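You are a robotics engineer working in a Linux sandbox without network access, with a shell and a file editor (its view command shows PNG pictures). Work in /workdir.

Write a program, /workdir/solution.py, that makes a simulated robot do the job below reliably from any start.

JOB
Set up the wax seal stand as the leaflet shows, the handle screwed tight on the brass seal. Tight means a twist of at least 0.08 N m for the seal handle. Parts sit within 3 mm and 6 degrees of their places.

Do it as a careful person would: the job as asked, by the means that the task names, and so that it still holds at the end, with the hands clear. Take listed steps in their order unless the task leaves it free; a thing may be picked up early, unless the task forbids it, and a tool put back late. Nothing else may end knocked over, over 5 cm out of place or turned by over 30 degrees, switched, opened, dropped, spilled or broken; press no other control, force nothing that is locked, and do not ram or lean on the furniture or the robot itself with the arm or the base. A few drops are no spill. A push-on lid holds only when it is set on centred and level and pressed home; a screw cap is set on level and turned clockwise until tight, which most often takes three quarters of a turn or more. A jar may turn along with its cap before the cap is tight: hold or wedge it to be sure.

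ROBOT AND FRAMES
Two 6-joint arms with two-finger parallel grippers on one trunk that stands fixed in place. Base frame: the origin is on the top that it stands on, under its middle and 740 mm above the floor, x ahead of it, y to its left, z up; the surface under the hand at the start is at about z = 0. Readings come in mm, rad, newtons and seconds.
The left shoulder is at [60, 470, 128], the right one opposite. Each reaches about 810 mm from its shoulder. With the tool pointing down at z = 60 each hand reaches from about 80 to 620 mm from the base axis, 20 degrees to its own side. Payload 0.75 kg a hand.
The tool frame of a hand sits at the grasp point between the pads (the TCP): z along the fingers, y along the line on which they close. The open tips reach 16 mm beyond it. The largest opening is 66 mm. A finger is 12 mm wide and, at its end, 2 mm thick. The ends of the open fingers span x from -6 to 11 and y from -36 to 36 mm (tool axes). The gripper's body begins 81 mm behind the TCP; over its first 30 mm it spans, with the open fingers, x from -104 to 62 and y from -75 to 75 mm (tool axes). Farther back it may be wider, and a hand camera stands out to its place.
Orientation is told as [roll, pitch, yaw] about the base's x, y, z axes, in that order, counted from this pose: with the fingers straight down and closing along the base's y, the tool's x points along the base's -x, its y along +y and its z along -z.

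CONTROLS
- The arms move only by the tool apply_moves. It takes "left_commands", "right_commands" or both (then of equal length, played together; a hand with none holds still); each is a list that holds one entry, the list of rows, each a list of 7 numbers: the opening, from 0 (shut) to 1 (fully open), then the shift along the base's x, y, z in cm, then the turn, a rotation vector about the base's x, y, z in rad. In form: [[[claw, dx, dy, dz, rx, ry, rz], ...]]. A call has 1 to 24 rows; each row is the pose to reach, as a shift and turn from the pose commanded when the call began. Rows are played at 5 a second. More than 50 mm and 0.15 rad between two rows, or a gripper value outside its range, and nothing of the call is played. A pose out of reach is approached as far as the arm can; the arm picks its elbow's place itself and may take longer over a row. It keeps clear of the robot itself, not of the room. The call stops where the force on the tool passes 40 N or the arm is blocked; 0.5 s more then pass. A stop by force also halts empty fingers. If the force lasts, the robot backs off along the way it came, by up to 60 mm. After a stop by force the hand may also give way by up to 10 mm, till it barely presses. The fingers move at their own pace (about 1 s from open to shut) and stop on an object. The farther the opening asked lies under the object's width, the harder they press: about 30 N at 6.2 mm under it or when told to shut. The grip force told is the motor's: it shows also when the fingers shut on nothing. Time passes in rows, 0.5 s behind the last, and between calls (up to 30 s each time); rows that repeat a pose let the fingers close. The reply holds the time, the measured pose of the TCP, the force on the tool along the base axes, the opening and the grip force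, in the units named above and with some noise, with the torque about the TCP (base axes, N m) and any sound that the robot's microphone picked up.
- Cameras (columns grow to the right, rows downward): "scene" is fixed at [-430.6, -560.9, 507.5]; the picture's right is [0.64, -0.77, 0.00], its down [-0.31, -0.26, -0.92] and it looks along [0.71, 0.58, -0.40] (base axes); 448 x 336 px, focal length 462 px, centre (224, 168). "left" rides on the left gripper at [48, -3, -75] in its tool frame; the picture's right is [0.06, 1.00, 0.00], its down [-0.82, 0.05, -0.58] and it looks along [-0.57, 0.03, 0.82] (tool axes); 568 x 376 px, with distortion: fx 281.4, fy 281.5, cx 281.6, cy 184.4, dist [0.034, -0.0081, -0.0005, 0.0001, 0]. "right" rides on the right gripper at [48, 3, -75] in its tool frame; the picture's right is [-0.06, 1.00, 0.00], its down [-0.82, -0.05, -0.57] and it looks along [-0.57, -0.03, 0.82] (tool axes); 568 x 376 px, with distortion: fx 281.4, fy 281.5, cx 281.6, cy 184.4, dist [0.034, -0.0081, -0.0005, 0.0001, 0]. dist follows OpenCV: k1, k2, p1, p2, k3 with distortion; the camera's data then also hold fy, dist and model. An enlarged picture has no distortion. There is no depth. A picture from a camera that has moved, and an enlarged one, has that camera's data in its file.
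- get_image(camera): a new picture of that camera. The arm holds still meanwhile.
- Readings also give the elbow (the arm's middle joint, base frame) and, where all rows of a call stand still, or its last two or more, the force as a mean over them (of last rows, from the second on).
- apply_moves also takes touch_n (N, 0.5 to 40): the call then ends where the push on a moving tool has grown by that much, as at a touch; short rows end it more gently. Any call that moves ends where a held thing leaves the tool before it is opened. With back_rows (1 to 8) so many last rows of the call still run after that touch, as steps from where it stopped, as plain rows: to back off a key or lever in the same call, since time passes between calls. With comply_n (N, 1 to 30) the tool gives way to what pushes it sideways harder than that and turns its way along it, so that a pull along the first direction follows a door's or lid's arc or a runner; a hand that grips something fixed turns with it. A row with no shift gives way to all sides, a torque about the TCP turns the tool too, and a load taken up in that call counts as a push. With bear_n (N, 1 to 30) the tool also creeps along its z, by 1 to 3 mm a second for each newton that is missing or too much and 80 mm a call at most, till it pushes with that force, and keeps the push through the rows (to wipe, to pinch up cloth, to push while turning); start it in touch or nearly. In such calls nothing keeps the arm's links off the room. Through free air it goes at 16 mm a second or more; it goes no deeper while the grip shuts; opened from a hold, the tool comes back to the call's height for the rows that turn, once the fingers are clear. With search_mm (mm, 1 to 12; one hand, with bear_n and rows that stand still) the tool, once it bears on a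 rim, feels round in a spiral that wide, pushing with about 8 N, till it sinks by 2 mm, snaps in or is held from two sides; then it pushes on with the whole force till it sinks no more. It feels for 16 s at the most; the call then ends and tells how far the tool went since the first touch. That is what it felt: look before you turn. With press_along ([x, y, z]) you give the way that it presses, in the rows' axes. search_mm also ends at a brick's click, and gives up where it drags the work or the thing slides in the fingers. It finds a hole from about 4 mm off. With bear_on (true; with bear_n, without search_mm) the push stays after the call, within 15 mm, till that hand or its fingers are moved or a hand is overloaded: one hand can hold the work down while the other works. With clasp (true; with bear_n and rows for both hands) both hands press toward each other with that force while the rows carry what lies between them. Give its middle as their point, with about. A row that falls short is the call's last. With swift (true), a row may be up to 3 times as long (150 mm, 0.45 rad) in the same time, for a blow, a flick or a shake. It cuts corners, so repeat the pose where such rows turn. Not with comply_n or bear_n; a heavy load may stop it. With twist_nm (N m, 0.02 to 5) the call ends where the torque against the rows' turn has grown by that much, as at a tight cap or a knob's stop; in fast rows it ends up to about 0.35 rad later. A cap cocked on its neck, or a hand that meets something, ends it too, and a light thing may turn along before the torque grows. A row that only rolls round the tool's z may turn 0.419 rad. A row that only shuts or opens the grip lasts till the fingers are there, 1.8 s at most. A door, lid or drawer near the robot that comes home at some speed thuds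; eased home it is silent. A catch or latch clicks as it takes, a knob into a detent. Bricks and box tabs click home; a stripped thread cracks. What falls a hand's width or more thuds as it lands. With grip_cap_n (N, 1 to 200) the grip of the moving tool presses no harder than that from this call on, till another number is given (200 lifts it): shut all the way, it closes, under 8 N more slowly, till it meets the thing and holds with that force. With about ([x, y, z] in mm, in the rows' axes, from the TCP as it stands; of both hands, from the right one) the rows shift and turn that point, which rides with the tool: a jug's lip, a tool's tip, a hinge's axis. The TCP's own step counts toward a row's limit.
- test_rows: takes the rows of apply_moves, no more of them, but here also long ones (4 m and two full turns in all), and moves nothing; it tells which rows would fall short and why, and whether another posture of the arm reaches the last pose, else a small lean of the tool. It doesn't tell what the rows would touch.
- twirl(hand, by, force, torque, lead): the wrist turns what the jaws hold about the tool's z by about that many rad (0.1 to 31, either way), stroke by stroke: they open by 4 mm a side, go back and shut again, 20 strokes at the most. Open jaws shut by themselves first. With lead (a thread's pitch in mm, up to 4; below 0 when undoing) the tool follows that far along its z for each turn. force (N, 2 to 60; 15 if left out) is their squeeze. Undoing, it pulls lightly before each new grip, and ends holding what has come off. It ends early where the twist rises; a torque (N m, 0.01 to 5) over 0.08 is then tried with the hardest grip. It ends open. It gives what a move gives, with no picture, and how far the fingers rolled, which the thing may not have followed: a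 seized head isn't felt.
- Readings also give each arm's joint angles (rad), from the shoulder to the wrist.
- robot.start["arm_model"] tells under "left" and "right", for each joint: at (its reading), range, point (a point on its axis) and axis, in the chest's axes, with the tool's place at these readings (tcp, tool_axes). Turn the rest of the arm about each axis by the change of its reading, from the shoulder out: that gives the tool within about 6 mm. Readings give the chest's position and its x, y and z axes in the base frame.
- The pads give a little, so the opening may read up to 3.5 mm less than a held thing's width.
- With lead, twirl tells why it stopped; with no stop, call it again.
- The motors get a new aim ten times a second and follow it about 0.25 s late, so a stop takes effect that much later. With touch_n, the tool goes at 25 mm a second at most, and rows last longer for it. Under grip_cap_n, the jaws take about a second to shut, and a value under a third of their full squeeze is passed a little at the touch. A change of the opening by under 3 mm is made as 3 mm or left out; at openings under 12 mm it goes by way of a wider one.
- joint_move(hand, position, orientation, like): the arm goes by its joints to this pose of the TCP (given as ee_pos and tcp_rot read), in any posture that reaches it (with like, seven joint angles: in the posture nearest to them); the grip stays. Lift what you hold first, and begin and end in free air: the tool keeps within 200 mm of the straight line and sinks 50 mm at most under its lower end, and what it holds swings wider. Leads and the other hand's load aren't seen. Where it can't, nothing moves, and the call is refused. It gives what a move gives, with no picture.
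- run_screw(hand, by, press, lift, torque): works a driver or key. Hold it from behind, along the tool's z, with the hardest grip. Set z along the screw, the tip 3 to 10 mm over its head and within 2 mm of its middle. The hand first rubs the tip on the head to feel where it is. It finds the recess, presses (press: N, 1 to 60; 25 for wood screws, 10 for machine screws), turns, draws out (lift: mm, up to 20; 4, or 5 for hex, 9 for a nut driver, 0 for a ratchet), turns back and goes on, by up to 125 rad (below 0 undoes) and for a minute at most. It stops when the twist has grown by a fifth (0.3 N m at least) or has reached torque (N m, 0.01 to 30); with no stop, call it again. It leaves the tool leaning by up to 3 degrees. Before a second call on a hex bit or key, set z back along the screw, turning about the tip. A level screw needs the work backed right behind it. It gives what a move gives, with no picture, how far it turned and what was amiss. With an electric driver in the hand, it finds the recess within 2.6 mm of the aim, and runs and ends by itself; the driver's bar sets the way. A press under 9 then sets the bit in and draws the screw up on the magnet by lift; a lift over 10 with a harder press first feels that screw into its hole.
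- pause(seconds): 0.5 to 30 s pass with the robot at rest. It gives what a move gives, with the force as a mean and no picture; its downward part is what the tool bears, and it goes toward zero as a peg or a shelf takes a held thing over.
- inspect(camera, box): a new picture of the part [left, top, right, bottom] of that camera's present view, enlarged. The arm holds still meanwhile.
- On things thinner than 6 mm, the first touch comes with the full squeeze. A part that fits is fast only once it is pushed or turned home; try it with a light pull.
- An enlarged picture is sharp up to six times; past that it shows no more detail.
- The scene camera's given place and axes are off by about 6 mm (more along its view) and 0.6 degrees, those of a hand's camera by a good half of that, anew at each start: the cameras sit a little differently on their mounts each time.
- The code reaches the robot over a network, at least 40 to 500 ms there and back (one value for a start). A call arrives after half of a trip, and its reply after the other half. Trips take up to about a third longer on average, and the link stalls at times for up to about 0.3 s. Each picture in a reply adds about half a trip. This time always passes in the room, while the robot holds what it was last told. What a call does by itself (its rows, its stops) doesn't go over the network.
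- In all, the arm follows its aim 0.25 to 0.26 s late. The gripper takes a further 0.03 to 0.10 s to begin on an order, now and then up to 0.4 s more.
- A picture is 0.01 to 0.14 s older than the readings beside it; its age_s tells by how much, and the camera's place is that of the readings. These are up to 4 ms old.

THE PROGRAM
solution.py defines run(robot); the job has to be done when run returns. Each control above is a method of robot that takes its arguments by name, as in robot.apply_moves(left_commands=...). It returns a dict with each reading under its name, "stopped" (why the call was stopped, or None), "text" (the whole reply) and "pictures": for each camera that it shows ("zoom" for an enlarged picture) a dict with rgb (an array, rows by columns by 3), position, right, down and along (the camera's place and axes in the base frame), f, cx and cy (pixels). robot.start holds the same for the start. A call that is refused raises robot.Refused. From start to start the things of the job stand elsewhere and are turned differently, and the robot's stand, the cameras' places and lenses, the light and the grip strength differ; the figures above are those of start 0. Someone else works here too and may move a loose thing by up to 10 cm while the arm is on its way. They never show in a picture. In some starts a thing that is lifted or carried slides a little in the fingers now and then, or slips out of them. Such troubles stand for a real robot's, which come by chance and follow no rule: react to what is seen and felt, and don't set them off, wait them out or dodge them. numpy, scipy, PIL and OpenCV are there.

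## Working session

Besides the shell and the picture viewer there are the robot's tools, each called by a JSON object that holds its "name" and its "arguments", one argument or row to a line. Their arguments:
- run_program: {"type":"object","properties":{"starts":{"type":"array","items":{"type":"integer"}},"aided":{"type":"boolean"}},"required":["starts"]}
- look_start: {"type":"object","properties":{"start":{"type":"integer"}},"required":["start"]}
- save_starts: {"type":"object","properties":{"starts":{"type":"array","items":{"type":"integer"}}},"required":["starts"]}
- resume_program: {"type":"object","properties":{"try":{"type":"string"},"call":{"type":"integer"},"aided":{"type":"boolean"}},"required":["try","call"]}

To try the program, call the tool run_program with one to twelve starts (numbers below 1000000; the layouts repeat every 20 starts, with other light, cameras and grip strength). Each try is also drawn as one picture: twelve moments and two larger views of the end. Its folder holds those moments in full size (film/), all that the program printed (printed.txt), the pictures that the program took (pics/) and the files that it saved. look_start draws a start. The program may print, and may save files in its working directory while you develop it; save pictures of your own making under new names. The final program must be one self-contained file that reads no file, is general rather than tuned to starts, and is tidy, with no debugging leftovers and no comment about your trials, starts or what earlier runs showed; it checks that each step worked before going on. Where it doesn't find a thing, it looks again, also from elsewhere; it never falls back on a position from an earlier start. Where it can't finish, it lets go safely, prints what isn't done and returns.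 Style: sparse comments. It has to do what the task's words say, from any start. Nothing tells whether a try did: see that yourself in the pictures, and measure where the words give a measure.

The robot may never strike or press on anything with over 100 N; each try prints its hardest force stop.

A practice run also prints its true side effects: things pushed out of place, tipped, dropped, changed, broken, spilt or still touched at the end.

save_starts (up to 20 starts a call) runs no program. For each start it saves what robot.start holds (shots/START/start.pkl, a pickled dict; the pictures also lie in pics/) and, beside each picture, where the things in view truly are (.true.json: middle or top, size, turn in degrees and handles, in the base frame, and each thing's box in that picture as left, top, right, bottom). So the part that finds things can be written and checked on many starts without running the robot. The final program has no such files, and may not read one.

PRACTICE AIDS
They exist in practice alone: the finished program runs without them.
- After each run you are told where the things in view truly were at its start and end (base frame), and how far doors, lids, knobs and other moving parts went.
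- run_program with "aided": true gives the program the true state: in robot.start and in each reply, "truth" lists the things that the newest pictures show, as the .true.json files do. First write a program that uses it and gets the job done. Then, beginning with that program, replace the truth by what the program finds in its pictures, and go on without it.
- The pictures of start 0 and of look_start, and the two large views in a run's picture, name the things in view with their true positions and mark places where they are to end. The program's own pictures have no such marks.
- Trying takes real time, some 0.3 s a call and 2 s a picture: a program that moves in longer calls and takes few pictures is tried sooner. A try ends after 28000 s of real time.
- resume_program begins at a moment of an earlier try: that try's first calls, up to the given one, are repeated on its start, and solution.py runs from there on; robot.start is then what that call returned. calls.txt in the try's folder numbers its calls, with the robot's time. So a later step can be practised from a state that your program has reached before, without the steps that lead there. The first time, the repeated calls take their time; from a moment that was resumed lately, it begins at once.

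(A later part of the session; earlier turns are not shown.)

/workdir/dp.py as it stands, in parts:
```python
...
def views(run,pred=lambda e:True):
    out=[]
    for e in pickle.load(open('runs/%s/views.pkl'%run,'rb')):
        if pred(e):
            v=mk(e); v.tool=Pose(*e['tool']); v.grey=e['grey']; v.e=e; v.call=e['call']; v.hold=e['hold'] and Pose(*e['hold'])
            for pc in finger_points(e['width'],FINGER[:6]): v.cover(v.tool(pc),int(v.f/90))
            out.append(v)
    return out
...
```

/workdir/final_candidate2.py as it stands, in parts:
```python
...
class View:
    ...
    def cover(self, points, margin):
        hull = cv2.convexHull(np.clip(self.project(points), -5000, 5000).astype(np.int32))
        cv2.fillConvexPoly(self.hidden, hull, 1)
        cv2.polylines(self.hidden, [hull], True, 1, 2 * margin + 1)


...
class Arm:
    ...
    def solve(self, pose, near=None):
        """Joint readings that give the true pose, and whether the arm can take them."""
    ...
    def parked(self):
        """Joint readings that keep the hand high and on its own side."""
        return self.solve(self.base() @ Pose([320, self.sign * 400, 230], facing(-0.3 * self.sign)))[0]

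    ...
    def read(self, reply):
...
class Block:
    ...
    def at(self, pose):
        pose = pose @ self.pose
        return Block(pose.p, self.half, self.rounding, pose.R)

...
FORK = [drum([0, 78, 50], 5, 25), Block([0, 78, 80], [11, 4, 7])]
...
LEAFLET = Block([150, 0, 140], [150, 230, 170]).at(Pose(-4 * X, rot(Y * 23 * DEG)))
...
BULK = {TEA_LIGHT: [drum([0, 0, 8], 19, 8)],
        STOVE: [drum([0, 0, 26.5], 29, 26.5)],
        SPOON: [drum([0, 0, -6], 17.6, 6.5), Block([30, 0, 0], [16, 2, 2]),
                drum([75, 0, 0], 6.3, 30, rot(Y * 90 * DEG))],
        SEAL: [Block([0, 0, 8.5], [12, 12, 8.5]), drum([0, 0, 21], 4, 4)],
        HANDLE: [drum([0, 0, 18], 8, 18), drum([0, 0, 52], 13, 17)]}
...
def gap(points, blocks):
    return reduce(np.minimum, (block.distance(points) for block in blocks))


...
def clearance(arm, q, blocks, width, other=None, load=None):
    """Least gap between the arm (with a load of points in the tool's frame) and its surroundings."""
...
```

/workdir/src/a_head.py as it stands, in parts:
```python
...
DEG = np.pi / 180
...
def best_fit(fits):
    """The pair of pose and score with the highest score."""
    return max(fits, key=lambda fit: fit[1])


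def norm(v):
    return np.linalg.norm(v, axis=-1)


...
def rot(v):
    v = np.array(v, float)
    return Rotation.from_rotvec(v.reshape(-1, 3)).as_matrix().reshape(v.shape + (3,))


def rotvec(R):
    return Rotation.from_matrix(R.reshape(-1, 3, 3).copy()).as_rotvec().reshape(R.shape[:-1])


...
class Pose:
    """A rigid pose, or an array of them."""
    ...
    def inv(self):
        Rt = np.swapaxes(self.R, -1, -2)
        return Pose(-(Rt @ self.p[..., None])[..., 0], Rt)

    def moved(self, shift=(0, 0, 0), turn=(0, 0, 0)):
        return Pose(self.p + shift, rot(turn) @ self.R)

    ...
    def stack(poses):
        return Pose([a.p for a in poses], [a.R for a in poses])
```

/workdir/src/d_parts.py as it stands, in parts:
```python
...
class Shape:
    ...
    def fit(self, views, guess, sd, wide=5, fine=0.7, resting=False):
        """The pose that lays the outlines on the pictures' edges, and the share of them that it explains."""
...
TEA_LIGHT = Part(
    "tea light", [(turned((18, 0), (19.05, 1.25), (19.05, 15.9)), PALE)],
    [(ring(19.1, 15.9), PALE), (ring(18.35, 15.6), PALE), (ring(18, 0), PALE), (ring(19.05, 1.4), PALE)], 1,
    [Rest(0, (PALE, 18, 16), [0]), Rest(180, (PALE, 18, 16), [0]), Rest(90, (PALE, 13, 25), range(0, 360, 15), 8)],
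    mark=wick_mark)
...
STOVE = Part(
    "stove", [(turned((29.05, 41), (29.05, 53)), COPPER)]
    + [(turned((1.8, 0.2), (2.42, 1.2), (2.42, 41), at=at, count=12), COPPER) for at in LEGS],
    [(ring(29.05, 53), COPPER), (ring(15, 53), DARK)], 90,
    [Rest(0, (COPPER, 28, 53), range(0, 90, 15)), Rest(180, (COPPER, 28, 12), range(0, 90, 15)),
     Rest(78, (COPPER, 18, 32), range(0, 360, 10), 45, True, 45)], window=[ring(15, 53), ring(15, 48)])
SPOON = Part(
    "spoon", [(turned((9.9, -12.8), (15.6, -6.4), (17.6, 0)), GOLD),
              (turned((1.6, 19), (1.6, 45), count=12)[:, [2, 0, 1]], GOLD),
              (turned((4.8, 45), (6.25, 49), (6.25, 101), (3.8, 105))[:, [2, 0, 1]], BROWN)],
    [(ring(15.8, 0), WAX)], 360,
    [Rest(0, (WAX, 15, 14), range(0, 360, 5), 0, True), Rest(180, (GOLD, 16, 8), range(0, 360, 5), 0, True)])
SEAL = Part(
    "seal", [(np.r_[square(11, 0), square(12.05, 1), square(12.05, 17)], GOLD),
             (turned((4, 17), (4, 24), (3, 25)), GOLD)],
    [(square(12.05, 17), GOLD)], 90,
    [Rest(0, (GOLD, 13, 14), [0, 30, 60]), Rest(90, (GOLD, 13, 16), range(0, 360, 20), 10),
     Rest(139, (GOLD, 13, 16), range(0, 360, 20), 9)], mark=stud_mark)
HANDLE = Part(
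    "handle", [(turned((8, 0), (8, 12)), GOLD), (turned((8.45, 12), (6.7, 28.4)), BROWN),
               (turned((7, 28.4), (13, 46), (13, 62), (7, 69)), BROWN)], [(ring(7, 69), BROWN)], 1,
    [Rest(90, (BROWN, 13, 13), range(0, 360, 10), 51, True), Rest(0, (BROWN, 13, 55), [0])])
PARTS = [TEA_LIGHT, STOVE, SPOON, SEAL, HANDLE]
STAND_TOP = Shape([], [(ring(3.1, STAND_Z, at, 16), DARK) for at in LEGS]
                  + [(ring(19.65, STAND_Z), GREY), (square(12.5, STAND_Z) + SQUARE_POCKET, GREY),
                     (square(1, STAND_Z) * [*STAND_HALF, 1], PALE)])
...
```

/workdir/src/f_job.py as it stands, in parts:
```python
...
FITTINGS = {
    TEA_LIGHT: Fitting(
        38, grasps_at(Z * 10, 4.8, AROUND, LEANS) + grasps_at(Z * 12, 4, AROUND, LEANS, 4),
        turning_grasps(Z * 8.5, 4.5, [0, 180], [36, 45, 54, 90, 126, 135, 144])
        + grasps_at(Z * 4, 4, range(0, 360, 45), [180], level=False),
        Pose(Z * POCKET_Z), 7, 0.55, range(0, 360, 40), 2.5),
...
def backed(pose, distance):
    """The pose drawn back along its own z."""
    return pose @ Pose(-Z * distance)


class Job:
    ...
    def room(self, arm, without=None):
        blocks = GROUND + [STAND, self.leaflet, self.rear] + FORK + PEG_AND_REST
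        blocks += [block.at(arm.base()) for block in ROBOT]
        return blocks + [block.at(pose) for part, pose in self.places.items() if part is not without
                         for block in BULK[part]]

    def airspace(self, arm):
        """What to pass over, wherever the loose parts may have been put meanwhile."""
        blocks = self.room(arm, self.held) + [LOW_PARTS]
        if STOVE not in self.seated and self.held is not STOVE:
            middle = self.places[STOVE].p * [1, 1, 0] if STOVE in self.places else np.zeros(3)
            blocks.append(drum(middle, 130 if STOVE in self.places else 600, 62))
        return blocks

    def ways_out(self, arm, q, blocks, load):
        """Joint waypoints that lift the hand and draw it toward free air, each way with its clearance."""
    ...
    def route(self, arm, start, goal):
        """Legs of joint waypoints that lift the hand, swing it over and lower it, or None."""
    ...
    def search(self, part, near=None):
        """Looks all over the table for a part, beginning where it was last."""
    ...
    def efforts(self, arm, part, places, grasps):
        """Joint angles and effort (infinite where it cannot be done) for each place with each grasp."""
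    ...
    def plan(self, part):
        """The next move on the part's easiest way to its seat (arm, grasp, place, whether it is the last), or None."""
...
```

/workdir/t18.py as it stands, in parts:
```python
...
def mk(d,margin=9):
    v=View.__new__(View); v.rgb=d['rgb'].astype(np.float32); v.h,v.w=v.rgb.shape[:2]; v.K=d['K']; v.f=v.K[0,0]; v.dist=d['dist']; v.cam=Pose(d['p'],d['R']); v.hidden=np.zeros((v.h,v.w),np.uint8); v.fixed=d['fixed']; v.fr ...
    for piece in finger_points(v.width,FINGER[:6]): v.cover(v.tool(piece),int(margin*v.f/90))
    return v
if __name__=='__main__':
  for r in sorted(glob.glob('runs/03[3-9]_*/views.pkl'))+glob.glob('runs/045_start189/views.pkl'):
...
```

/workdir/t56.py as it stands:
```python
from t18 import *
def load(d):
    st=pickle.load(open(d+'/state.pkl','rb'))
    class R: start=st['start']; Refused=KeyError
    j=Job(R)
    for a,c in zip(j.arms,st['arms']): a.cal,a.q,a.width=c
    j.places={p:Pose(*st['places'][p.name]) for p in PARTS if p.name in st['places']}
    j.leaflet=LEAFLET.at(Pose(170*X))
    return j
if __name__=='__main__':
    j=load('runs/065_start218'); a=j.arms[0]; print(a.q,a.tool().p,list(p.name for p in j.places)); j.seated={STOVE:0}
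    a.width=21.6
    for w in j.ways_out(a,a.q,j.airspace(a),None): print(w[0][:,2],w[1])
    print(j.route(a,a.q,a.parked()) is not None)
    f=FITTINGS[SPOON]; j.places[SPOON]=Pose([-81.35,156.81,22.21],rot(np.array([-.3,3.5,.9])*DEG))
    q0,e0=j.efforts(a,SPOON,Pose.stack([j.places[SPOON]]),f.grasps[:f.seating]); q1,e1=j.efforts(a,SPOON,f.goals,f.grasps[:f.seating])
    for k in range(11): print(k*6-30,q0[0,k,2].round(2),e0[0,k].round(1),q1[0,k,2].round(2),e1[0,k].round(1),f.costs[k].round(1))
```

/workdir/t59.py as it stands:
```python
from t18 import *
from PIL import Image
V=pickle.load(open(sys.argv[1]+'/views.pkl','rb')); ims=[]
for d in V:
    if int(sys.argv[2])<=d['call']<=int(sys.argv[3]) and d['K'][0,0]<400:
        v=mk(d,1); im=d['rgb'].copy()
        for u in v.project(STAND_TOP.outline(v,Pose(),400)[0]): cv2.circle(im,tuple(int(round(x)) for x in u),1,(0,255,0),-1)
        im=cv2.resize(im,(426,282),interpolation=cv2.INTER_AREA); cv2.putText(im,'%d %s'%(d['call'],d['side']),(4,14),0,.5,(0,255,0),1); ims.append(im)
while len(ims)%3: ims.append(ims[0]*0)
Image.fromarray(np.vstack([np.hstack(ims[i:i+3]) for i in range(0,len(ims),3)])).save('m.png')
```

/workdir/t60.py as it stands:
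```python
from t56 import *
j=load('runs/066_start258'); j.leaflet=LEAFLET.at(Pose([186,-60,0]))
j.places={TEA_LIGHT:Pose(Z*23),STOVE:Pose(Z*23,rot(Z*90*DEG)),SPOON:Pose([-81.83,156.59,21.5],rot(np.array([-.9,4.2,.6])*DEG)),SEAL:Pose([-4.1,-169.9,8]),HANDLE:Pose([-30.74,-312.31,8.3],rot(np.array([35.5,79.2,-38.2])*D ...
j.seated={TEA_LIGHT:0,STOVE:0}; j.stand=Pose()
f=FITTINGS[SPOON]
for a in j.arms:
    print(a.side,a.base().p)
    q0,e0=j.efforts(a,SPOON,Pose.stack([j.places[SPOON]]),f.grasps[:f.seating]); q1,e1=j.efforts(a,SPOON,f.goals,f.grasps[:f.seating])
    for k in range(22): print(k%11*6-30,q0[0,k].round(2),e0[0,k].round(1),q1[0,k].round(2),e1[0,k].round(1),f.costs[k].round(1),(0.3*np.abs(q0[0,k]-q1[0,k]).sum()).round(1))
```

```bash
cd /workdir; cat >> t60.py <<'E'
print('----')
j.places[SPOON]=Pose([-81.62,156.49,21.56],rot(np.array([4.2,4.2,.4])*DEG))
for a in j.arms:
    q0,e0=j.efforts(a,SPOON,Pose.stack([j.places[SPOON]]),f.grasps[:f.seating]); q1,e1=j.efforts(a,SPOON,f.goals,f.grasps[:f.seating])
    print(a.side,e0[0,:22].round(1))
r=j.plan(SPOON); print(r[0].side,r[3])
a=j.arms[0]
for k in range(3,6):
    tool=j.places[SPOON]@f.grasps[k]
    for back,lift in ((0,0),(45,0),(0,45)):
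        q,ok=a.solve(backed(tool,back).moved(Z*lift))
        print(k,back,lift,ok,[round(float(clearance(a,q,[b],20.5)),1) for b in j.room(a,SPOON)])
E
python3 t60.py | sed -n '/----/,$p'
```

```text
----
left [inf inf inf inf inf inf 2.3 1.8 1.9 2.1 2.3 inf inf inf inf inf 3.2 1.7 1.7 1.8 1.9 2.1]
right [ inf  inf  inf  inf  inf  inf 12.4  6.7  5.   4.3  4.1  inf  inf  inf  inf  inf 30.6  9.8  6.   4.6  4.   3.8]
right True
3 0 0 True [9.4, 1.4, 32.4, 142.7, 122.4, 6.4, -5.2, 285.1, 56.2, 162.9, 152.4, 168.9, 280.5, 180.1, 294.8, 294.8, 70.2, 38.6, 229.8, 234.7, 294.8, 294.8]
3 45 0 True [52.5, 44.5, 51.9, 148.0, 127.7, 41.8, 35.2, 288.3, 76.5, 197.4, 177.4, 180.1, 284.8, 180.9, 288.3, 288.3, 103.2, 66.7, 244.7, 248.4, 288.3, 288.3]
3 0 45 True [54.4, 46.4, 55.5, 160.3, 140.0, 44.4, 38.0, 283.7, 72.1, 190.4, 168.3, 168.9, 283.7, 182.3, 283.7, 283.7, 106.3, 69.9, 248.4, 251.8, 283.7, 283.7]
4 0 0 True [9.8, 1.8, 33.3, 153.4, 133.2, 9.7, -3.3, 284.9, 55.5, 147.2, 136.8, 154.3, 275.1, 181.6, 291.2, 291.2, 72.1, 40.4, 230.2, 235.3, 291.2, 291.2]
4 45 0 True [53.9, 45.9, 52.4, 163.3, 143.1, 41.8, 36.1, 283.0, 75.7, 179.5, 157.9, 160.9, 283.0, 183.0, 283.0, 283.0, 105.4, 68.7, 245.8, 249.1, 283.0, 283.0]
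4 0 45 True [54.8, 46.8, 55.7, 171.0, 150.8, 45.3, 39.3, 279.3, 71.9, 175.3, 152.5, 154.3, 279.3, 184.1, 279.3, 279.3, 108.2, 71.8, 249.0, 252.6, 279.3, 279.3]
5 0 0 True [10.3, 2.3, 34.2, 164.4, 144.2, 14.0, 0.3, 284.7, 54.7, 131.4, 121.7, 140.5, 269.5, 183.1, 288.0, 288.0, 74.1, 42.6, 230.5, 236.1, 288.0, 288.0]
5 45 0 True [55.0, 47.0, 52.8, 178.9, 158.6, 42.9, 37.7, 278.0, 74.8, 161.1, 138.3, 142.6, 278.0, 185.1, 278.0, 278.0, 107.6, 71.0, 246.3, 250.1, 278.0, 278.0]
5 0 45 True [55.3, 47.3, 55.8, 182.0, 161.8, 46.4, 40.5, 275.1, 71.6, 159.9, 136.7, 140.5, 275.1, 185.8, 275.1, 275.1, 109.9, 73.6, 249.3, 253.3, 275.1, 275.1]
```

```bash
cd /workdir; cat > t61.py <<'E'
from t56 import *
d='runs/066_start258'
j=load(d); j.leaflet=LEAFLET.at(Pose([186,-60,0]))
j.places={TEA_LIGHT:Pose(Z*23),STOVE:Pose(Z*23,rot(Z*90*DEG)),SPOON:Pose([-81.83,156.59,21.5],rot(np.array([-.9,4.2,.6])*DEG)),SEAL:Pose([-4.1,-169.9,8]),HANDLE:Pose([-30.74,-312.31,8.3],rot(np.array([35.5,79.2,-38.2])*DEG))}
j.seated={TEA_LIGHT:0,STOVE:0}; j.stand=Pose()
V={v['call']:v for v in pickle.load(open(d+'/views.pkl','rb'))}
a=j.arms[1]; j.arms[0].q=j.arms[0].parked()
t0=Pose(*V[135]['tool']); t1=Pose(*V[141]['tool'])
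a.q=a.solve(t0)[0]; a.width=11.6; j.held=SPOON; j.carrier=a; j.hold=t0.inv()@Pose([-82.31,156.26,33.24],rot(np.array([-4.9,4.5,.9])*DEG))
goal=a.solve(FITTINGS[SPOON].goals[0].moved(Z*33)@j.hold.inv())[0]
print(a.q,goal,a.solve(t1)[0])
load=j.hold(SPOON.points[::3])
for w in j.ways_out(a,a.q,j.airspace(a),load): print('out',a.tool(w[0][-1]).p,w[0][:,2],w[1])
legs=j.route(a,a.q,goal); q=a.q
for leg in legs:
    print('leg')
    for g in leg:
        for s in np.linspace(q,g,2 if len(leg)>1 else 12)[1:]:
            print(s,a.tool(s).p,'fork',clearance(a,s,FORK,11.6,None,load).round(1),'load',gap(a.tool(s)(load),FORK).min().round(1),'stove',clearance(a,s,[b.at(j.places[STOVE]) for b in BULK[STOVE]],11.6,None,load).round(1))
        q=g
E
python3 t61.py; python3 t59.py runs/066_start258 118 146; ls runs/066_start258 runs/066_start258/film; cat runs/066_start258/printed.txt | head
```

```text
[ 1.3   0.93  0.72 -0.23  1.42 -1.78] [1.   0.37 1.45 0.25 1.08 2.55] [1.01 0.38 1.44 0.24 1.09 2.55]
out [-31.72 157.16  64.6 ] [0.7  0.69 0.67 0.64 0.64 0.64 0.64 0.64] 10.576763944029807
out [-31.72 157.16  77.6 ] [0.7  0.67 0.64 0.6  0.6  0.6  0.6  0.6 ] 7.5566893114449645
out [-31.72 157.16  91.6 ] [0.69 0.65 0.6  0.54 0.54 0.54 0.54 0.54] 4.007175810255383
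out [-23.03  42.3   91.59] [0.7  0.69 0.67 0.64 0.92 1.12 1.28 1.42] 2.687921887425368
out [-23.03  42.3   91.59] [0.69 0.65 0.6  0.54 0.87 1.09 1.27 1.42] 2.395056778248785
out [-16.52 -43.85 122.59] [0.7  0.69 0.67 0.64 1.07 1.35 1.56 1.73] 6.79497885354655
leg
[ 1.3   0.93  0.7  -0.23  1.44 -1.79] [-31.72 157.16  43.8 ] fork 34.9 load 70.6 stove 70.1
[ 1.3   0.93  0.69 -0.23  1.46 -1.79] [-31.72 157.16  50.73] fork 39.9 load 70.6 stove 74.2
[ 1.3   0.93  0.67 -0.23  1.48 -1.8 ] [-31.72 157.16  57.66] fork 45.1 load 70.6 stove 78.5
[ 1.3   0.93  0.64 -0.23  1.5  -1.8 ] [-31.72 157.16  64.6 ] fork 49.6 load 70.6 stove 83.1
[ 1.27  0.67  1.07 -0.23  1.33 -1.79] [-27.92 106.91  79.09] fork 11.0 load 22.9 stove 62.9
[ 1.23  0.48  1.35 -0.24  1.24 -1.81] [-24.12  56.65  93.59] fork 6.8 load 18.7 stove 22.1
[ 1.18  0.32  1.56 -0.24  1.18 -1.84] [-20.32   6.4  108.09] fork 57.7 load 64.0 stove 14.5
[ 1.13  0.17  1.73 -0.24  1.15 -1.9 ] [-16.52 -43.85 122.59] fork 106.6 load 115.4 stove 32.3
leg
[ 1.12  0.18  1.71 -0.19  1.14 -1.49] [-16.26 -35.54 121.23] fork 91.8 load 91.8 stove 29.9
[ 1.1   0.2   1.68 -0.15  1.14 -1.09] [-15.78 -27.12 120.15] fork 67.5 load 67.5 stove 27.9
[ 1.09  0.22  1.65 -0.11  1.13 -0.68] [-15.05 -18.6  119.35] fork 48.4 load 48.4 stove 26.4
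[ 1.08  0.24  1.63 -0.06  1.12 -0.28] [-14.07 -10.02 118.82] fork 42.7 load 42.7 stove 25.4
[ 1.07  0.26  1.6  -0.02  1.12  0.12] [-12.83  -1.4  118.57] fork 43.3 load 43.3 stove 21.0
[1.06 0.28 1.58 0.03 1.11 0.53] [-11.32   7.24 118.6 ] fork 48.6 load 48.6 stove 20.6
[1.05 0.29 1.55 0.07 1.11 0.93] [ -9.55  15.89 118.9 ] fork 51.0 load 55.5 stove 25.5
[1.04 0.31 1.52 0.11 1.1  1.34] [ -7.5   24.52 119.49] fork 41.5 load 47.5 stove 26.3
[1.03 0.33 1.5  0.16 1.1  1.74] [ -5.17  33.12 120.35] fork 29.8 load 29.8 stove 27.5
[1.02 0.35 1.47 0.2  1.09 2.14] [ -2.55  41.67 121.49] fork 22.0 load 22.0 stove 25.9
[1.   0.37 1.45 0.25 1.08 2.55] [  0.37  50.15 122.91] fork 25.3 load 29.2 stove 26.5
leg
[1.   0.37 1.45 0.25 1.08 2.55] [  0.37  50.15 122.91] fork 25.3 load 29.2 stove 26.5
[1.   0.37 1.45 0.25 1.08 2.55] [  0.37  50.15 122.91] fork 25.3 load 29.2 stove 26.5
[1.   0.37 1.45 0.25 1.08 2.55] [  0.37  50.15 122.91] fork 25.3 load 29.2 stove 26.5
[1.   0.37 1.45 0.25 1.08 2.55] [  0.37  50.15 122.91] fork 25.3 load 29.2 stove 26.5
[1.   0.37 1.45 0.25 1.08 2.55] [  0.37  50.15 122.91] fork 25.3 load 29.2 stove 26.5
[1.   0.37 1.45 0.25 1.08 2.55] [  0.37  50.15 122.91] fork 25.3 load 29.2 stove 26.5
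[1.   0.37 1.45 0.25 1.08 2.55] [  0.37  50.15 122.91] fork 25.3 load 29.2 stove 26.5
[1.   0.37 1.45 0.25 1.08 2.55] [  0.37  50.15 122.91] fork 25.3 load 29.2 stove 26.5
[1.   0.37 1.45 0.25 1.08 2.55] [  0.37  50.15 122.91] fork 25.3 load 29.2 stove 26.5
runs/066_start258:
calls.txt
film
film.png
log.txt
pics
printed.txt
solution.py
state.pkl
views.pkl

runs/066_start258/film:
00_0s.png
01_54s.png
02_96s.png
03_156s.png
04_243s.png
05_391s.png
06_557s.png
07_779s.png
08_1001s.png
09_1325s.png
10_1555s.png
11_1871s.png
EXC Lost('no way was found to take the tea light')
['the tea light is not in its place', 'the stove is not in its place', 'the spoon is not in its place', 'the seal is not in its place', 'the handle is not in its place', 'the handle is not screwed tight']
```

View /workdir/m.png

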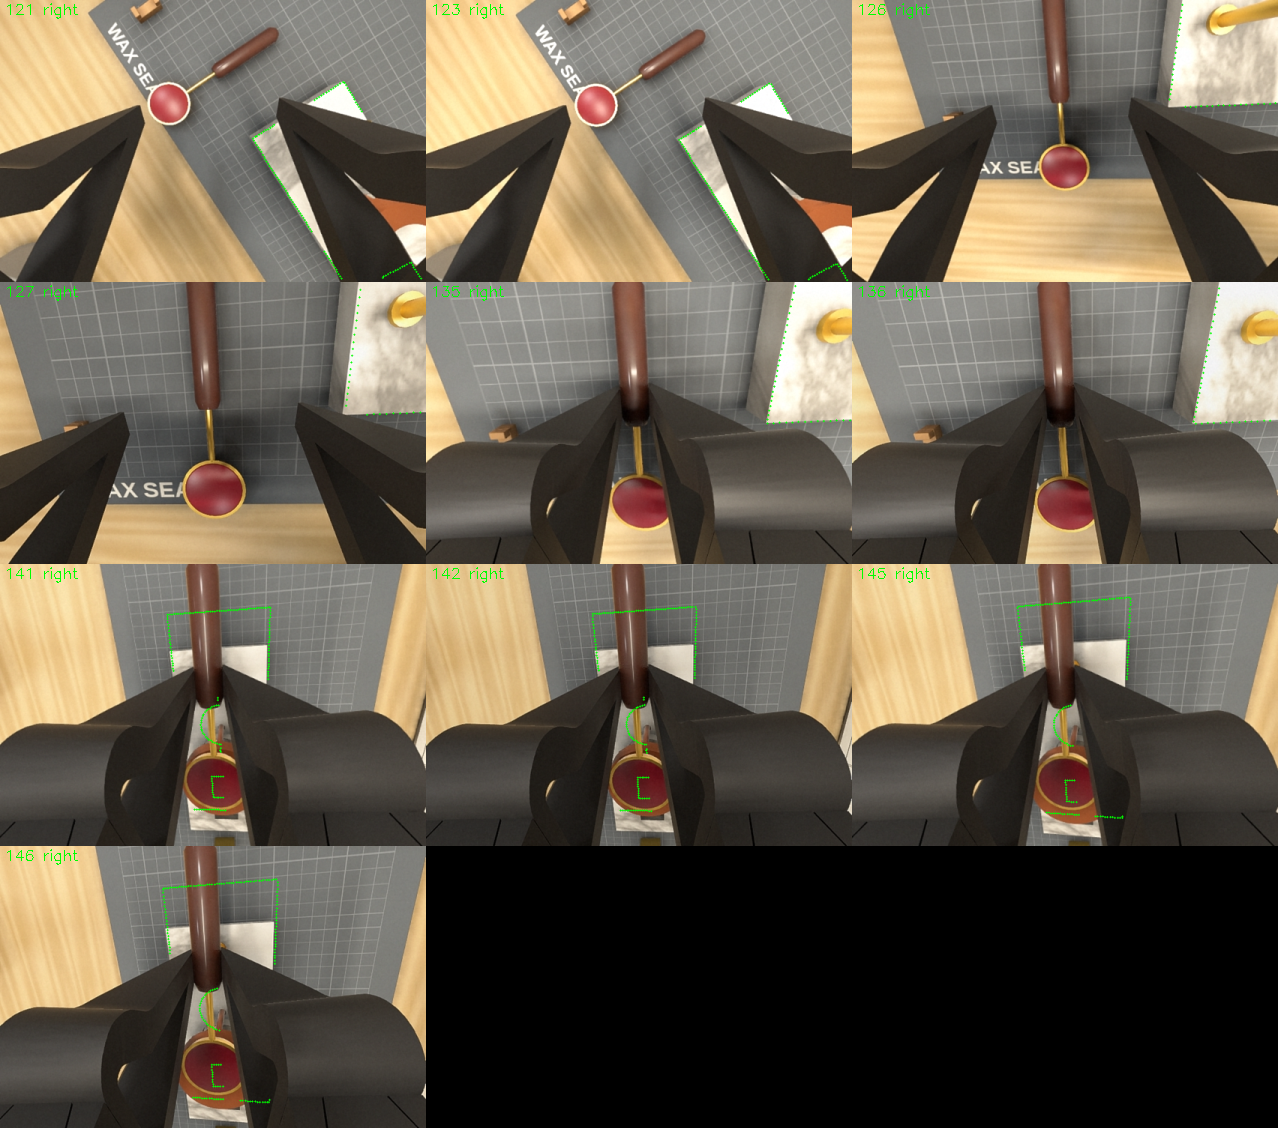

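```bash
cd /workdir; cat ed.py; cat > t62.py <<'E'
from t18 import *
import time
HOME={p:FITTINGS[p].goals[0] for p in PARTS}
def views_of(r):
    V=pickle.load(open(r+'/views.pkl','rb'))
    for d in V:
        if d['held'] and d['K'][0,0]<400 and norm(d['tool'][0])<160 and d['call']>0:
            part=[p for p in PARTS if p.name==d['held']][0]
            v=mk(d,1); v.call=d['call']
            for p in PARTS[:PARTS.index(part)+1]:
                for pts,_ in p.pieces: v.cover((v.tool@Pose(*d['hold']) if p is part else HOME[p])(pts),3)
            yield part,v
if __name__=='__main__':
  res={}
  for r in sorted(glob.glob('runs/06[456]_*')):
    if not glob.glob(r+'/views.pkl'): continue
    last=None
    for part,v in views_of(r):
        if last==v.call-1: continue
        last=v.call
        near=norm((v.tool.p-HOME[part].p)[:2])<70
        s=STAND_TOP.fit([v],Pose(),[0.4,0.4,0.01,0.001,0.001,0.005],2)[1]; s2=STAND_TOP.fit([v],Pose(),[3,3,0.01,0.001,0.001,0.02],5)[1]
        res.setdefault((part.name,near),[]).append((max(s,s2),r[5:],v.call))
  for k,l in res.items():
    l.sort(); print(k,len(l),np.percentile([x[0] for x in l],[5,25,50,90]),[(round(a,2),b,c) for a,b,c in l[:6]])
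E
time python3 t62.py
```

```text
def sub(f,a,b,n=1):
    f='/workdir/src/%s.py'%f
    s=open(f).read(); assert s.count(a)>=1,(f,a); open(f,'w').write(s.replace(a,b) if n==0 else s.replace(a,b,n))
def cut(f,a,b,new):
    f='/workdir/src/%s.py'%f
    s=open(f).read(); i=s.index(a); k=s.index(b,i); open(f,'w').write(s[:i]+new+s[k:])
('tea light', np.True_) 120 [0.58 0.64 0.69 0.75] [(np.float64(0.48), '065_start233', 114), (np.float64(0.48), '065_start233', 121), (np.float64(0.51), '065_start233', 104), (np.float64(0.53), '064_start508', 96), (np.float64(0.53), '065_start233', 92), (np.float64(0.57), '064_start195', 54)]
('stove', np.True_) 107 [0.4  0.61 0.67 0.73] [(np.float64(0.38), '065_start213', 112), (np.float64(0.38), '065_start213', 108), (np.float64(0.39), '065_start233', 186), (np.float64(0.39), '064_start193', 124), (np.float64(0.39), '065_start213', 119), (np.float64(0.4), '064_start193', 117)]
('spoon', np.True_) 90 [0.43 0.52 0.56 0.61] [(np.float64(0.24), '066_start258', 156), (np.float64(0.26), '066_start258', 141), (np.float64(0.27), '066_start258', 145), (np.float64(0.38), '064_start193', 218), (np.float64(0.39), '064_start193', 212), (np.float64(0.47), '064_start205', 174)]
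('spoon', np.False_) 1 [0.4 0.4 0.4 0.4] [(np.float64(0.4), '064_start193', 473)]
('tea light', np.False_) 9 [0.31 0.37 0.38 0.57] [(np.float64(0.3), '064_start194', 41), (np.float64(0.33), '066_start160', 52), (np.float64(0.37), '064_start197', 46), (np.float64(0.38), '064_start514', 44), (np.float64(0.38), '064_start196', 49), (np.float64(0.4), '064_start199', 43)]
('seal', np.True_) 111 [0.52 0.55 0.57 0.62] [(np.float64(0.31), '064_start508', 197), (np.float64(0.39), '066_start168', 257), (np.float64(0.51), '064_start207', 196), (np.float64(0.51), '066_start198', 301), (np.float64(0.51), '064_start198', 314), (np.float64(0.52), '066_start160', 182)]
('handle', np.True_) 82 [0.6  0.65 0.67 0.71] [(np.float64(0.56), '066_start160', 262), (np.float64(0.57), '064_start207', 274), (np.float64(0.59), '064_start205', 308), (np.float64(0.59), '064_start508', 308), (np.float64(0.6), '064_start205', 298), (np.float64(0.61), '064_start199', 320)]
('stove', np.False_) 6 [0.59 0.7  0.72 0.76] [(np.float64(0.56), '064_start195', 84), (np.float64(0.69), '064_start197', 116), (np.float64(0.72), '064_start205', 87), (np.float64(0.73), '066_start168', 132), (np.float64(0.76), '064_start508', 120), (np.float64(0.77), '064_start207', 88)]
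('handle', np.False_) 2 [0.01 0.06 0.12 0.21] [(0.0, '064_start199', 255), (np.float64(0.23), '066_start150', 343)]
('seal', np.False_) 2 [0.03 0.14 0.27 0.49] [(0.0, '066_start160', 174), (np.float64(0.55), '064_start207', 187)]
real	1m1.932s
user	0m58.660s
sys	0m3.303s
```

```bash
cd /workdir; cat > t63.py <<'E'
from t62 import *
def wide(v,near):
    gs=[near.moved([x,y,0]) for x,y in product(range(-48,49,12),repeat=2)]
    fits=[STAND_TOP.fit([v],g,[8,8,.01,.001,.001,.1],8,2) for g in gs]
    fits.sort(key=lambda f:-f[1])
    return best_fit(STAND_TOP.fit([v],f[0],[3,3,.01,.001,.001,.02],3) for f in fits[:6])
rng=np.random.default_rng(int(sys.argv[1]))
for r in sys.argv[2:]:
    done=set()
    for part,v in views_of(r):
        if norm((v.tool.p-HOME[part].p)[:2])>70 or part in done: continue
        done.add(part)
        off=Pose([*rng.uniform(-35,35,2),0],rot(Z*rng.normal(0,5)*DEG)) if '258' not in r else Pose()
        s0=STAND_TOP.fit([v],Pose(),[3,3,0.01,0.001,0.001,0.02],5)[1]
        s1=STAND_TOP.fit([v],off,[3,3,0.01,0.001,0.001,0.02],5)[1]
        t=time.time(); p,s=wide(v,off)
        print(r[5:],part.name,'home %.2f off %.2f'%(s0,s1),off.p[:2].round(),'found',p.p[:2].round(1),(rotvec(p.R)[2]/DEG).round(1),'%.2f  %.1fs'%(s,time.time()-t),flush=True)
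E
python3 t63.py 0 runs/066_start258 runs/065_start213 runs/064_start193 runs/066_start168 > o1.txt & python3 t63.py 1 runs/065_start233 runs/064_start508 runs/066_start160 runs/066_start191 > o2.txt; wait; cat o1.txt o2.txt
```

```text
066_start258 tea light home 0.72 off 0.72 [0. 0.] found [0.2 0.3] 0.0 0.72  1.3s
066_start258 stove home 0.77 off 0.77 [0. 0.] found [0.3 0.2] -0.0 0.77  1.2s
066_start258 spoon home 0.26 off 0.26 [0. 0.] found [ -0.5 -27.4] 0.6 0.60  1.0s
065_start213 tea light home 0.77 off 0.11 [ 10. -16.] found [0.2 0.3] -0.0 0.77  1.3s
065_start213 stove home 0.38 off 0.04 [-34.  22.] found [0.2 0.3] -0.1 0.38  1.0s
065_start213 spoon home 0.60 off 0.06 [ 7. 16.] found [0.2 4. ] -0.1 0.61  1.0s
065_start213 seal home 0.56 off 0.13 [30. 22.] found [0.3 0.1] -0.1 0.56  0.9s
065_start213 handle home 0.72 off 0.10 [ 25. -33.] found [0.9 0.3] -0.6 0.57  1.1s
064_start193 tea light home 0.76 off 0.06 [-23.  25.] found [0.2 0.3] -0.0 0.76  1.2s
064_start193 stove home 0.36 off 0.11 [-14.  -5.] found [  0.2 -53.7] 0.0 0.43  1.0s
064_start193 spoon home 0.57 off 0.08 [-26.  12.] found [ 0.1 -0.1] -0.1 0.57  1.0s
066_start168 tea light home 0.64 off 0.09 [ 8. -8.] found [0.2 0.3] 0.0 0.64  1.2s
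066_start168 stove home 0.73 off 0.06 [34. 13.] found [0.3 0.2] -0.1 0.73  1.2s
066_start168 spoon home 0.59 off 0.10 [13. -8.] found [0.3 0.5] 0.0 0.59  1.0s
066_start168 seal home 0.39 off 0.00 [16.  2.] found [ 0.  -0.1] -0.1 0.38  0.8s
066_start168 handle home 0.70 off 0.09 [-1. 27.] found [0.4 0.2] -0.1 0.70  1.0s
065_start233 tea light home 0.68 off 0.33 [ 1. 32.] found [0.3 0.1] 0.0 0.68  1.2s
065_start233 stove home 0.40 off 0.06 [ 31. -13.] found [  0.2 -60.6] -0.0 0.46  0.9s
065_start233 spoon home 0.57 off 0.11 [23. -6.] found [0.2 6.3] -0.1 0.57  1.0s
065_start233 seal home 0.61 off 0.07 [-33.  18.] found [-70.3   2.6] 0.2 0.24  1.0s
065_start233 handle home 0.71 off 0.12 [-12.  20.] found [-0.4 -2. ] -0.3 0.71  1.0s
064_start508 tea light home 0.60 off 0.40 [ -3. -26.] found [0.2 0.2] -0.0 0.59  1.1s
064_start508 stove home 0.59 off 0.09 [-21. -17.] found [0.3 0.1] 0.0 0.59  1.1s
064_start508 spoon home 0.56 off 0.06 [-15.  -1.] found [0.4 0.4] -0.0 0.56  1.0s
064_start508 seal home 0.31 off 0.10 [32. 16.] found [ -0.1 -19.6] 0.0 0.31  1.0s
064_start508 handle home 0.68 off 0.12 [-16. -24.] found [0.2 0.1] -0.0 0.68  1.1s
066_start160 tea light home 0.69 off 0.04 [-27.   9.] found [0.1 0.2] -0.0 0.69  1.2s
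066_start160 stove home 0.72 off 0.08 [ 8. 29.] found [0.3 0.2] 0.0 0.72  1.2s
066_start160 spoon home 0.58 off 0.43 [ 2. -3.] found [0.3 0.5] 0.1 0.58  1.0s
066_start160 seal home 0.54 off 0.10 [10. 25.] found [0.3 0.2] -0.0 0.54  1.0s
066_start160 handle home 0.67 off 0.06 [-17.  24.] found [0.2 0.1] -0.0 0.67  1.1s
066_start191 tea light home 0.74 off 0.38 [ 1. 18.] found [0.3 0.2] -0.1 0.74  1.3s
066_start191 stove home 0.70 off 0.07 [22. 13.] found [0.3 0.2] -0.0 0.70  1.2s
066_start191 spoon home 0.59 off 0.09 [-22.  21.] found [ 0.2 -2.7] 0.0 0.60  1.1s
066_start191 seal home 0.66 off 0.05 [-29.  25.] found [0.2 0. ] -0.0 0.66  1.1s
066_start191 handle home 0.69 off 0.32 [26. -2.] found [0.3 0.3] -0.1 0.69  1.1s
```

```bash
cd /workdir; python3 - <<'E'
import glob,re
res={}
for f in glob.glob('runs/05[5-9]_*/log.txt')+glob.glob('runs/06*/log.txt'):
    L=open(f,errors='ignore').read().splitlines(); part=None; inseat=False
    for i,l in enumerate(L):
        m=re.search(r' move ([a-z ]+)$',l)
        if m: part=m.group(1); inseat=False
        if ' seat ' in l and 'TROUBLE' not in l: inseat=True
        if 'set_down' in l or 'empty_hands' in l: inseat=False
        if 'let_go' in l and inseat and 'straight' in L[i-1]:
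            z=float(re.search(r'err \[(.*?)\]',L[i-1]).group(1).split()[2])
            ok=next((x for x in L[i:] if 'in_place ->' in x),'')
            res.setdefault(part,[]).append((z,f[5:17],'True' in ok))
for k,v in res.items(): v.sort(); print(k,len(v),v[-7:])
E
```

```text
stove 47 [(2.56, '064_start193', True), (2.6, '055_start473', True), (2.94, '061_start390', True), (3.17, '061_start401', True), (3.29, '055_start307', True), (3.39, '055_start394', True), (3.58, '065_start193', True)]
spoon 52 [(2.0, '065_start233', True), (2.05, '064_start195', True), (4.55, '064_start198', False), (5.01, '055_start459', True), (5.12, '065_start218', True), (5.34, '066_start238', True), (7.33, '066_start258', False)]
handle 48 [(0.71, '055_start315', True), (0.73, '055_start382', True), (0.95, '061_start390', True), (1.16, '064_start195', True), (1.6, '065_start193', True), (1.85, '065_start233', True), (2.2, '064_start194', True)]
tea light 25 [(1.77, '061_start387', True), (1.82, '064_start198', True), (2.55, '065_start213', True), (2.67, '055_start444', True), (3.2, '066_start238', True), (3.31, '065_start198', False), (3.72, '066_start198', True)]
seal 20 [(0.43, '066_start238', True), (0.49, '064_start197', True), (0.51, '066_start163', True), (0.56, '066_start218', True), (2.44, '061_start326', True), (2.59, '065_start233', True), (3.01, '065_start193', True)]
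```

```bash
cd /workdir; for d in 055_start459 065_start218 066_start238; do echo == $d; awk '/move spoon/{f=1} f&&/ seat /{g=1} g{print} g&&/in_place/{exit}' runs/$d/log.txt | tail -16 | cut -c1-170; done
```

```text
== 055_start459
 170    straight -> err [ 0.7   0.54 -1.89] F [-0.7  1.6 -7. ] 
 171    straight -> err [ 1.21 -0.65 -2.42] F [  9.1 -18.7   0.1] 
 172    straight -> err [0.83 0.02 0.13] F [  8.6 -18.5  -0.4] 
 173    straight -> err [ 0.1   0.73 -2.16] F [  8.4 -17.5   1.2] 
 174    straight -> err [-1.4   0.57  1.43] F [ 2.3 -4.2  3.8] 
 176         roll -1.8 0.78
 176     gripped -> spoon [ 0.13  0.06  0.02 -1.84 -0.1  -0.05] 0.78
 176    check_hold -> spoon part [-1.06  1.47 90.85] [-1.6 -1.5 90. ] stand [ 0.22  0.34 -0.  ] [-0. -0.  0.]
 177    straight -> err [-0.28  0.13  5.01] F [-7.4 15.9 -3.2] 
 177    let_go left
 178     grip -> 21.5 21.4
 179     straight -> err [-0.17  0.59 -3.62] F [ 0.  -0.9 -8.3] 
 180     straight -> err [ 0.58 -0.4  -0.55] F [ 0.3 -1.6 -8.5] 
 182       fit spoon moved [-0.9  -0.22 -0.04  0.16 -0.28 -0.02] 0.82
 182       roll 0.5 0.83
 182   in_place -> True spoon miss [-0.96 -0.35 -0.2   0.23 -1.23 -0.06]
== 065_start218
 179    check_hold -> spoon part [-0.66  0.82 95.83] [ 0.4  0.6 90.1] stand [0.13 0.   0.  ] [ 0. -0. -0.]
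 180    straight -> err [-0.73  0.31  2.01] F [-11.8  22.2  -4.6] 
 181    straight -> err [ 0.29 -1.06  1.28] F [ 0.2 -0.8  4.6] 
 182    straight -> err [ 0.14 -0.09 -5.42] F [ 11.1 -20.6  -0.6] 
 183    straight -> err [ 0.01 -0.    0.31] F [  9.9 -19.6   0.3] 
 185         roll -1.7 0.79
 185     gripped -> spoon [ 0.04 -0.05 -0.06 -1.71 -0.13  0.04] 0.79
 185    check_hold -> spoon part [ 0.38  0.   89.41] [-1.2 -1.4 90.3] stand [0.07 0.   0.  ] [ 0. -0. -0.]
 186    straight -> err [-0.87 -1.26  5.12] F [-3.9  6.3 -0.3] 
 186    let_go left
 187     grip -> 21.5 21.6
 188     straight -> err [-0.57  1.55 -2.67] F [-12.6  23.1  -5.3] 
 189     straight -> err [ 1.65 -0.19  0.45] F [-13.1  23.3  -6.4] 
 191       fit spoon moved [ 0.35 -0.18  0.17 -0.09  0.29  1.01] 0.83
 191       roll -0.4 0.83
 191   in_place -> True spoon miss [ 0.35 -0.42 -0.11 -0.22  1.95  1.06]
== 066_start238
 245    check_hold -> spoon part [  0.05   1.63 101.05] [ 2.4  2.6 89.6] stand [0.25 0.   0.  ] [ 0.  -0.  -0.1]
 246    straight -> err [ 0.57 -1.65 -0.75] F [  9.5 -20.7   0.6] 
 247    straight -> err [ 0.   -0.23  0.69] F [  9.2 -20.7   0.8] 
 248    straight -> err [-0.22 -0.17 -0.6 ] F [  8.  -19.3   1.8] 
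 249    straight -> err [ 0.1   2.24 -1.04] F [ 2.8 -6.7  3. ] 
 251         roll 1.5 0.78
 251     gripped -> spoon [ 0.18  0.01 -0.36  1.46 -0.3  -0.17] 0.78
 251    check_hold -> spoon part [ 0.35  2.09 88.71] [ 0.9  1.2 90. ] stand [ 0.1 -0.  -0. ] [-0. -0. -0.]
 252    straight -> err [-0.12 -0.23  5.34] F [ 3.  -3.4  4.9] 
 252    let_go left
 253     grip -> 21.5 21.6
 254     straight -> err [ 0.47 -2.02 -2.61] F [ 1.  -0.7 -7. ] 
 255     straight -> err [-0.02  0.14  0.29] F [ 1.5 -1.4 -6.8] 
 257       fit spoon moved [-0.16 -0.02  0.16  0.05 -0.31 -0.21] 0.78
 257       roll -0.0 0.79
 257   in_place -> True spoon miss [-0.31  0.35  0.57  0.42 -1.77 -0.18]
```

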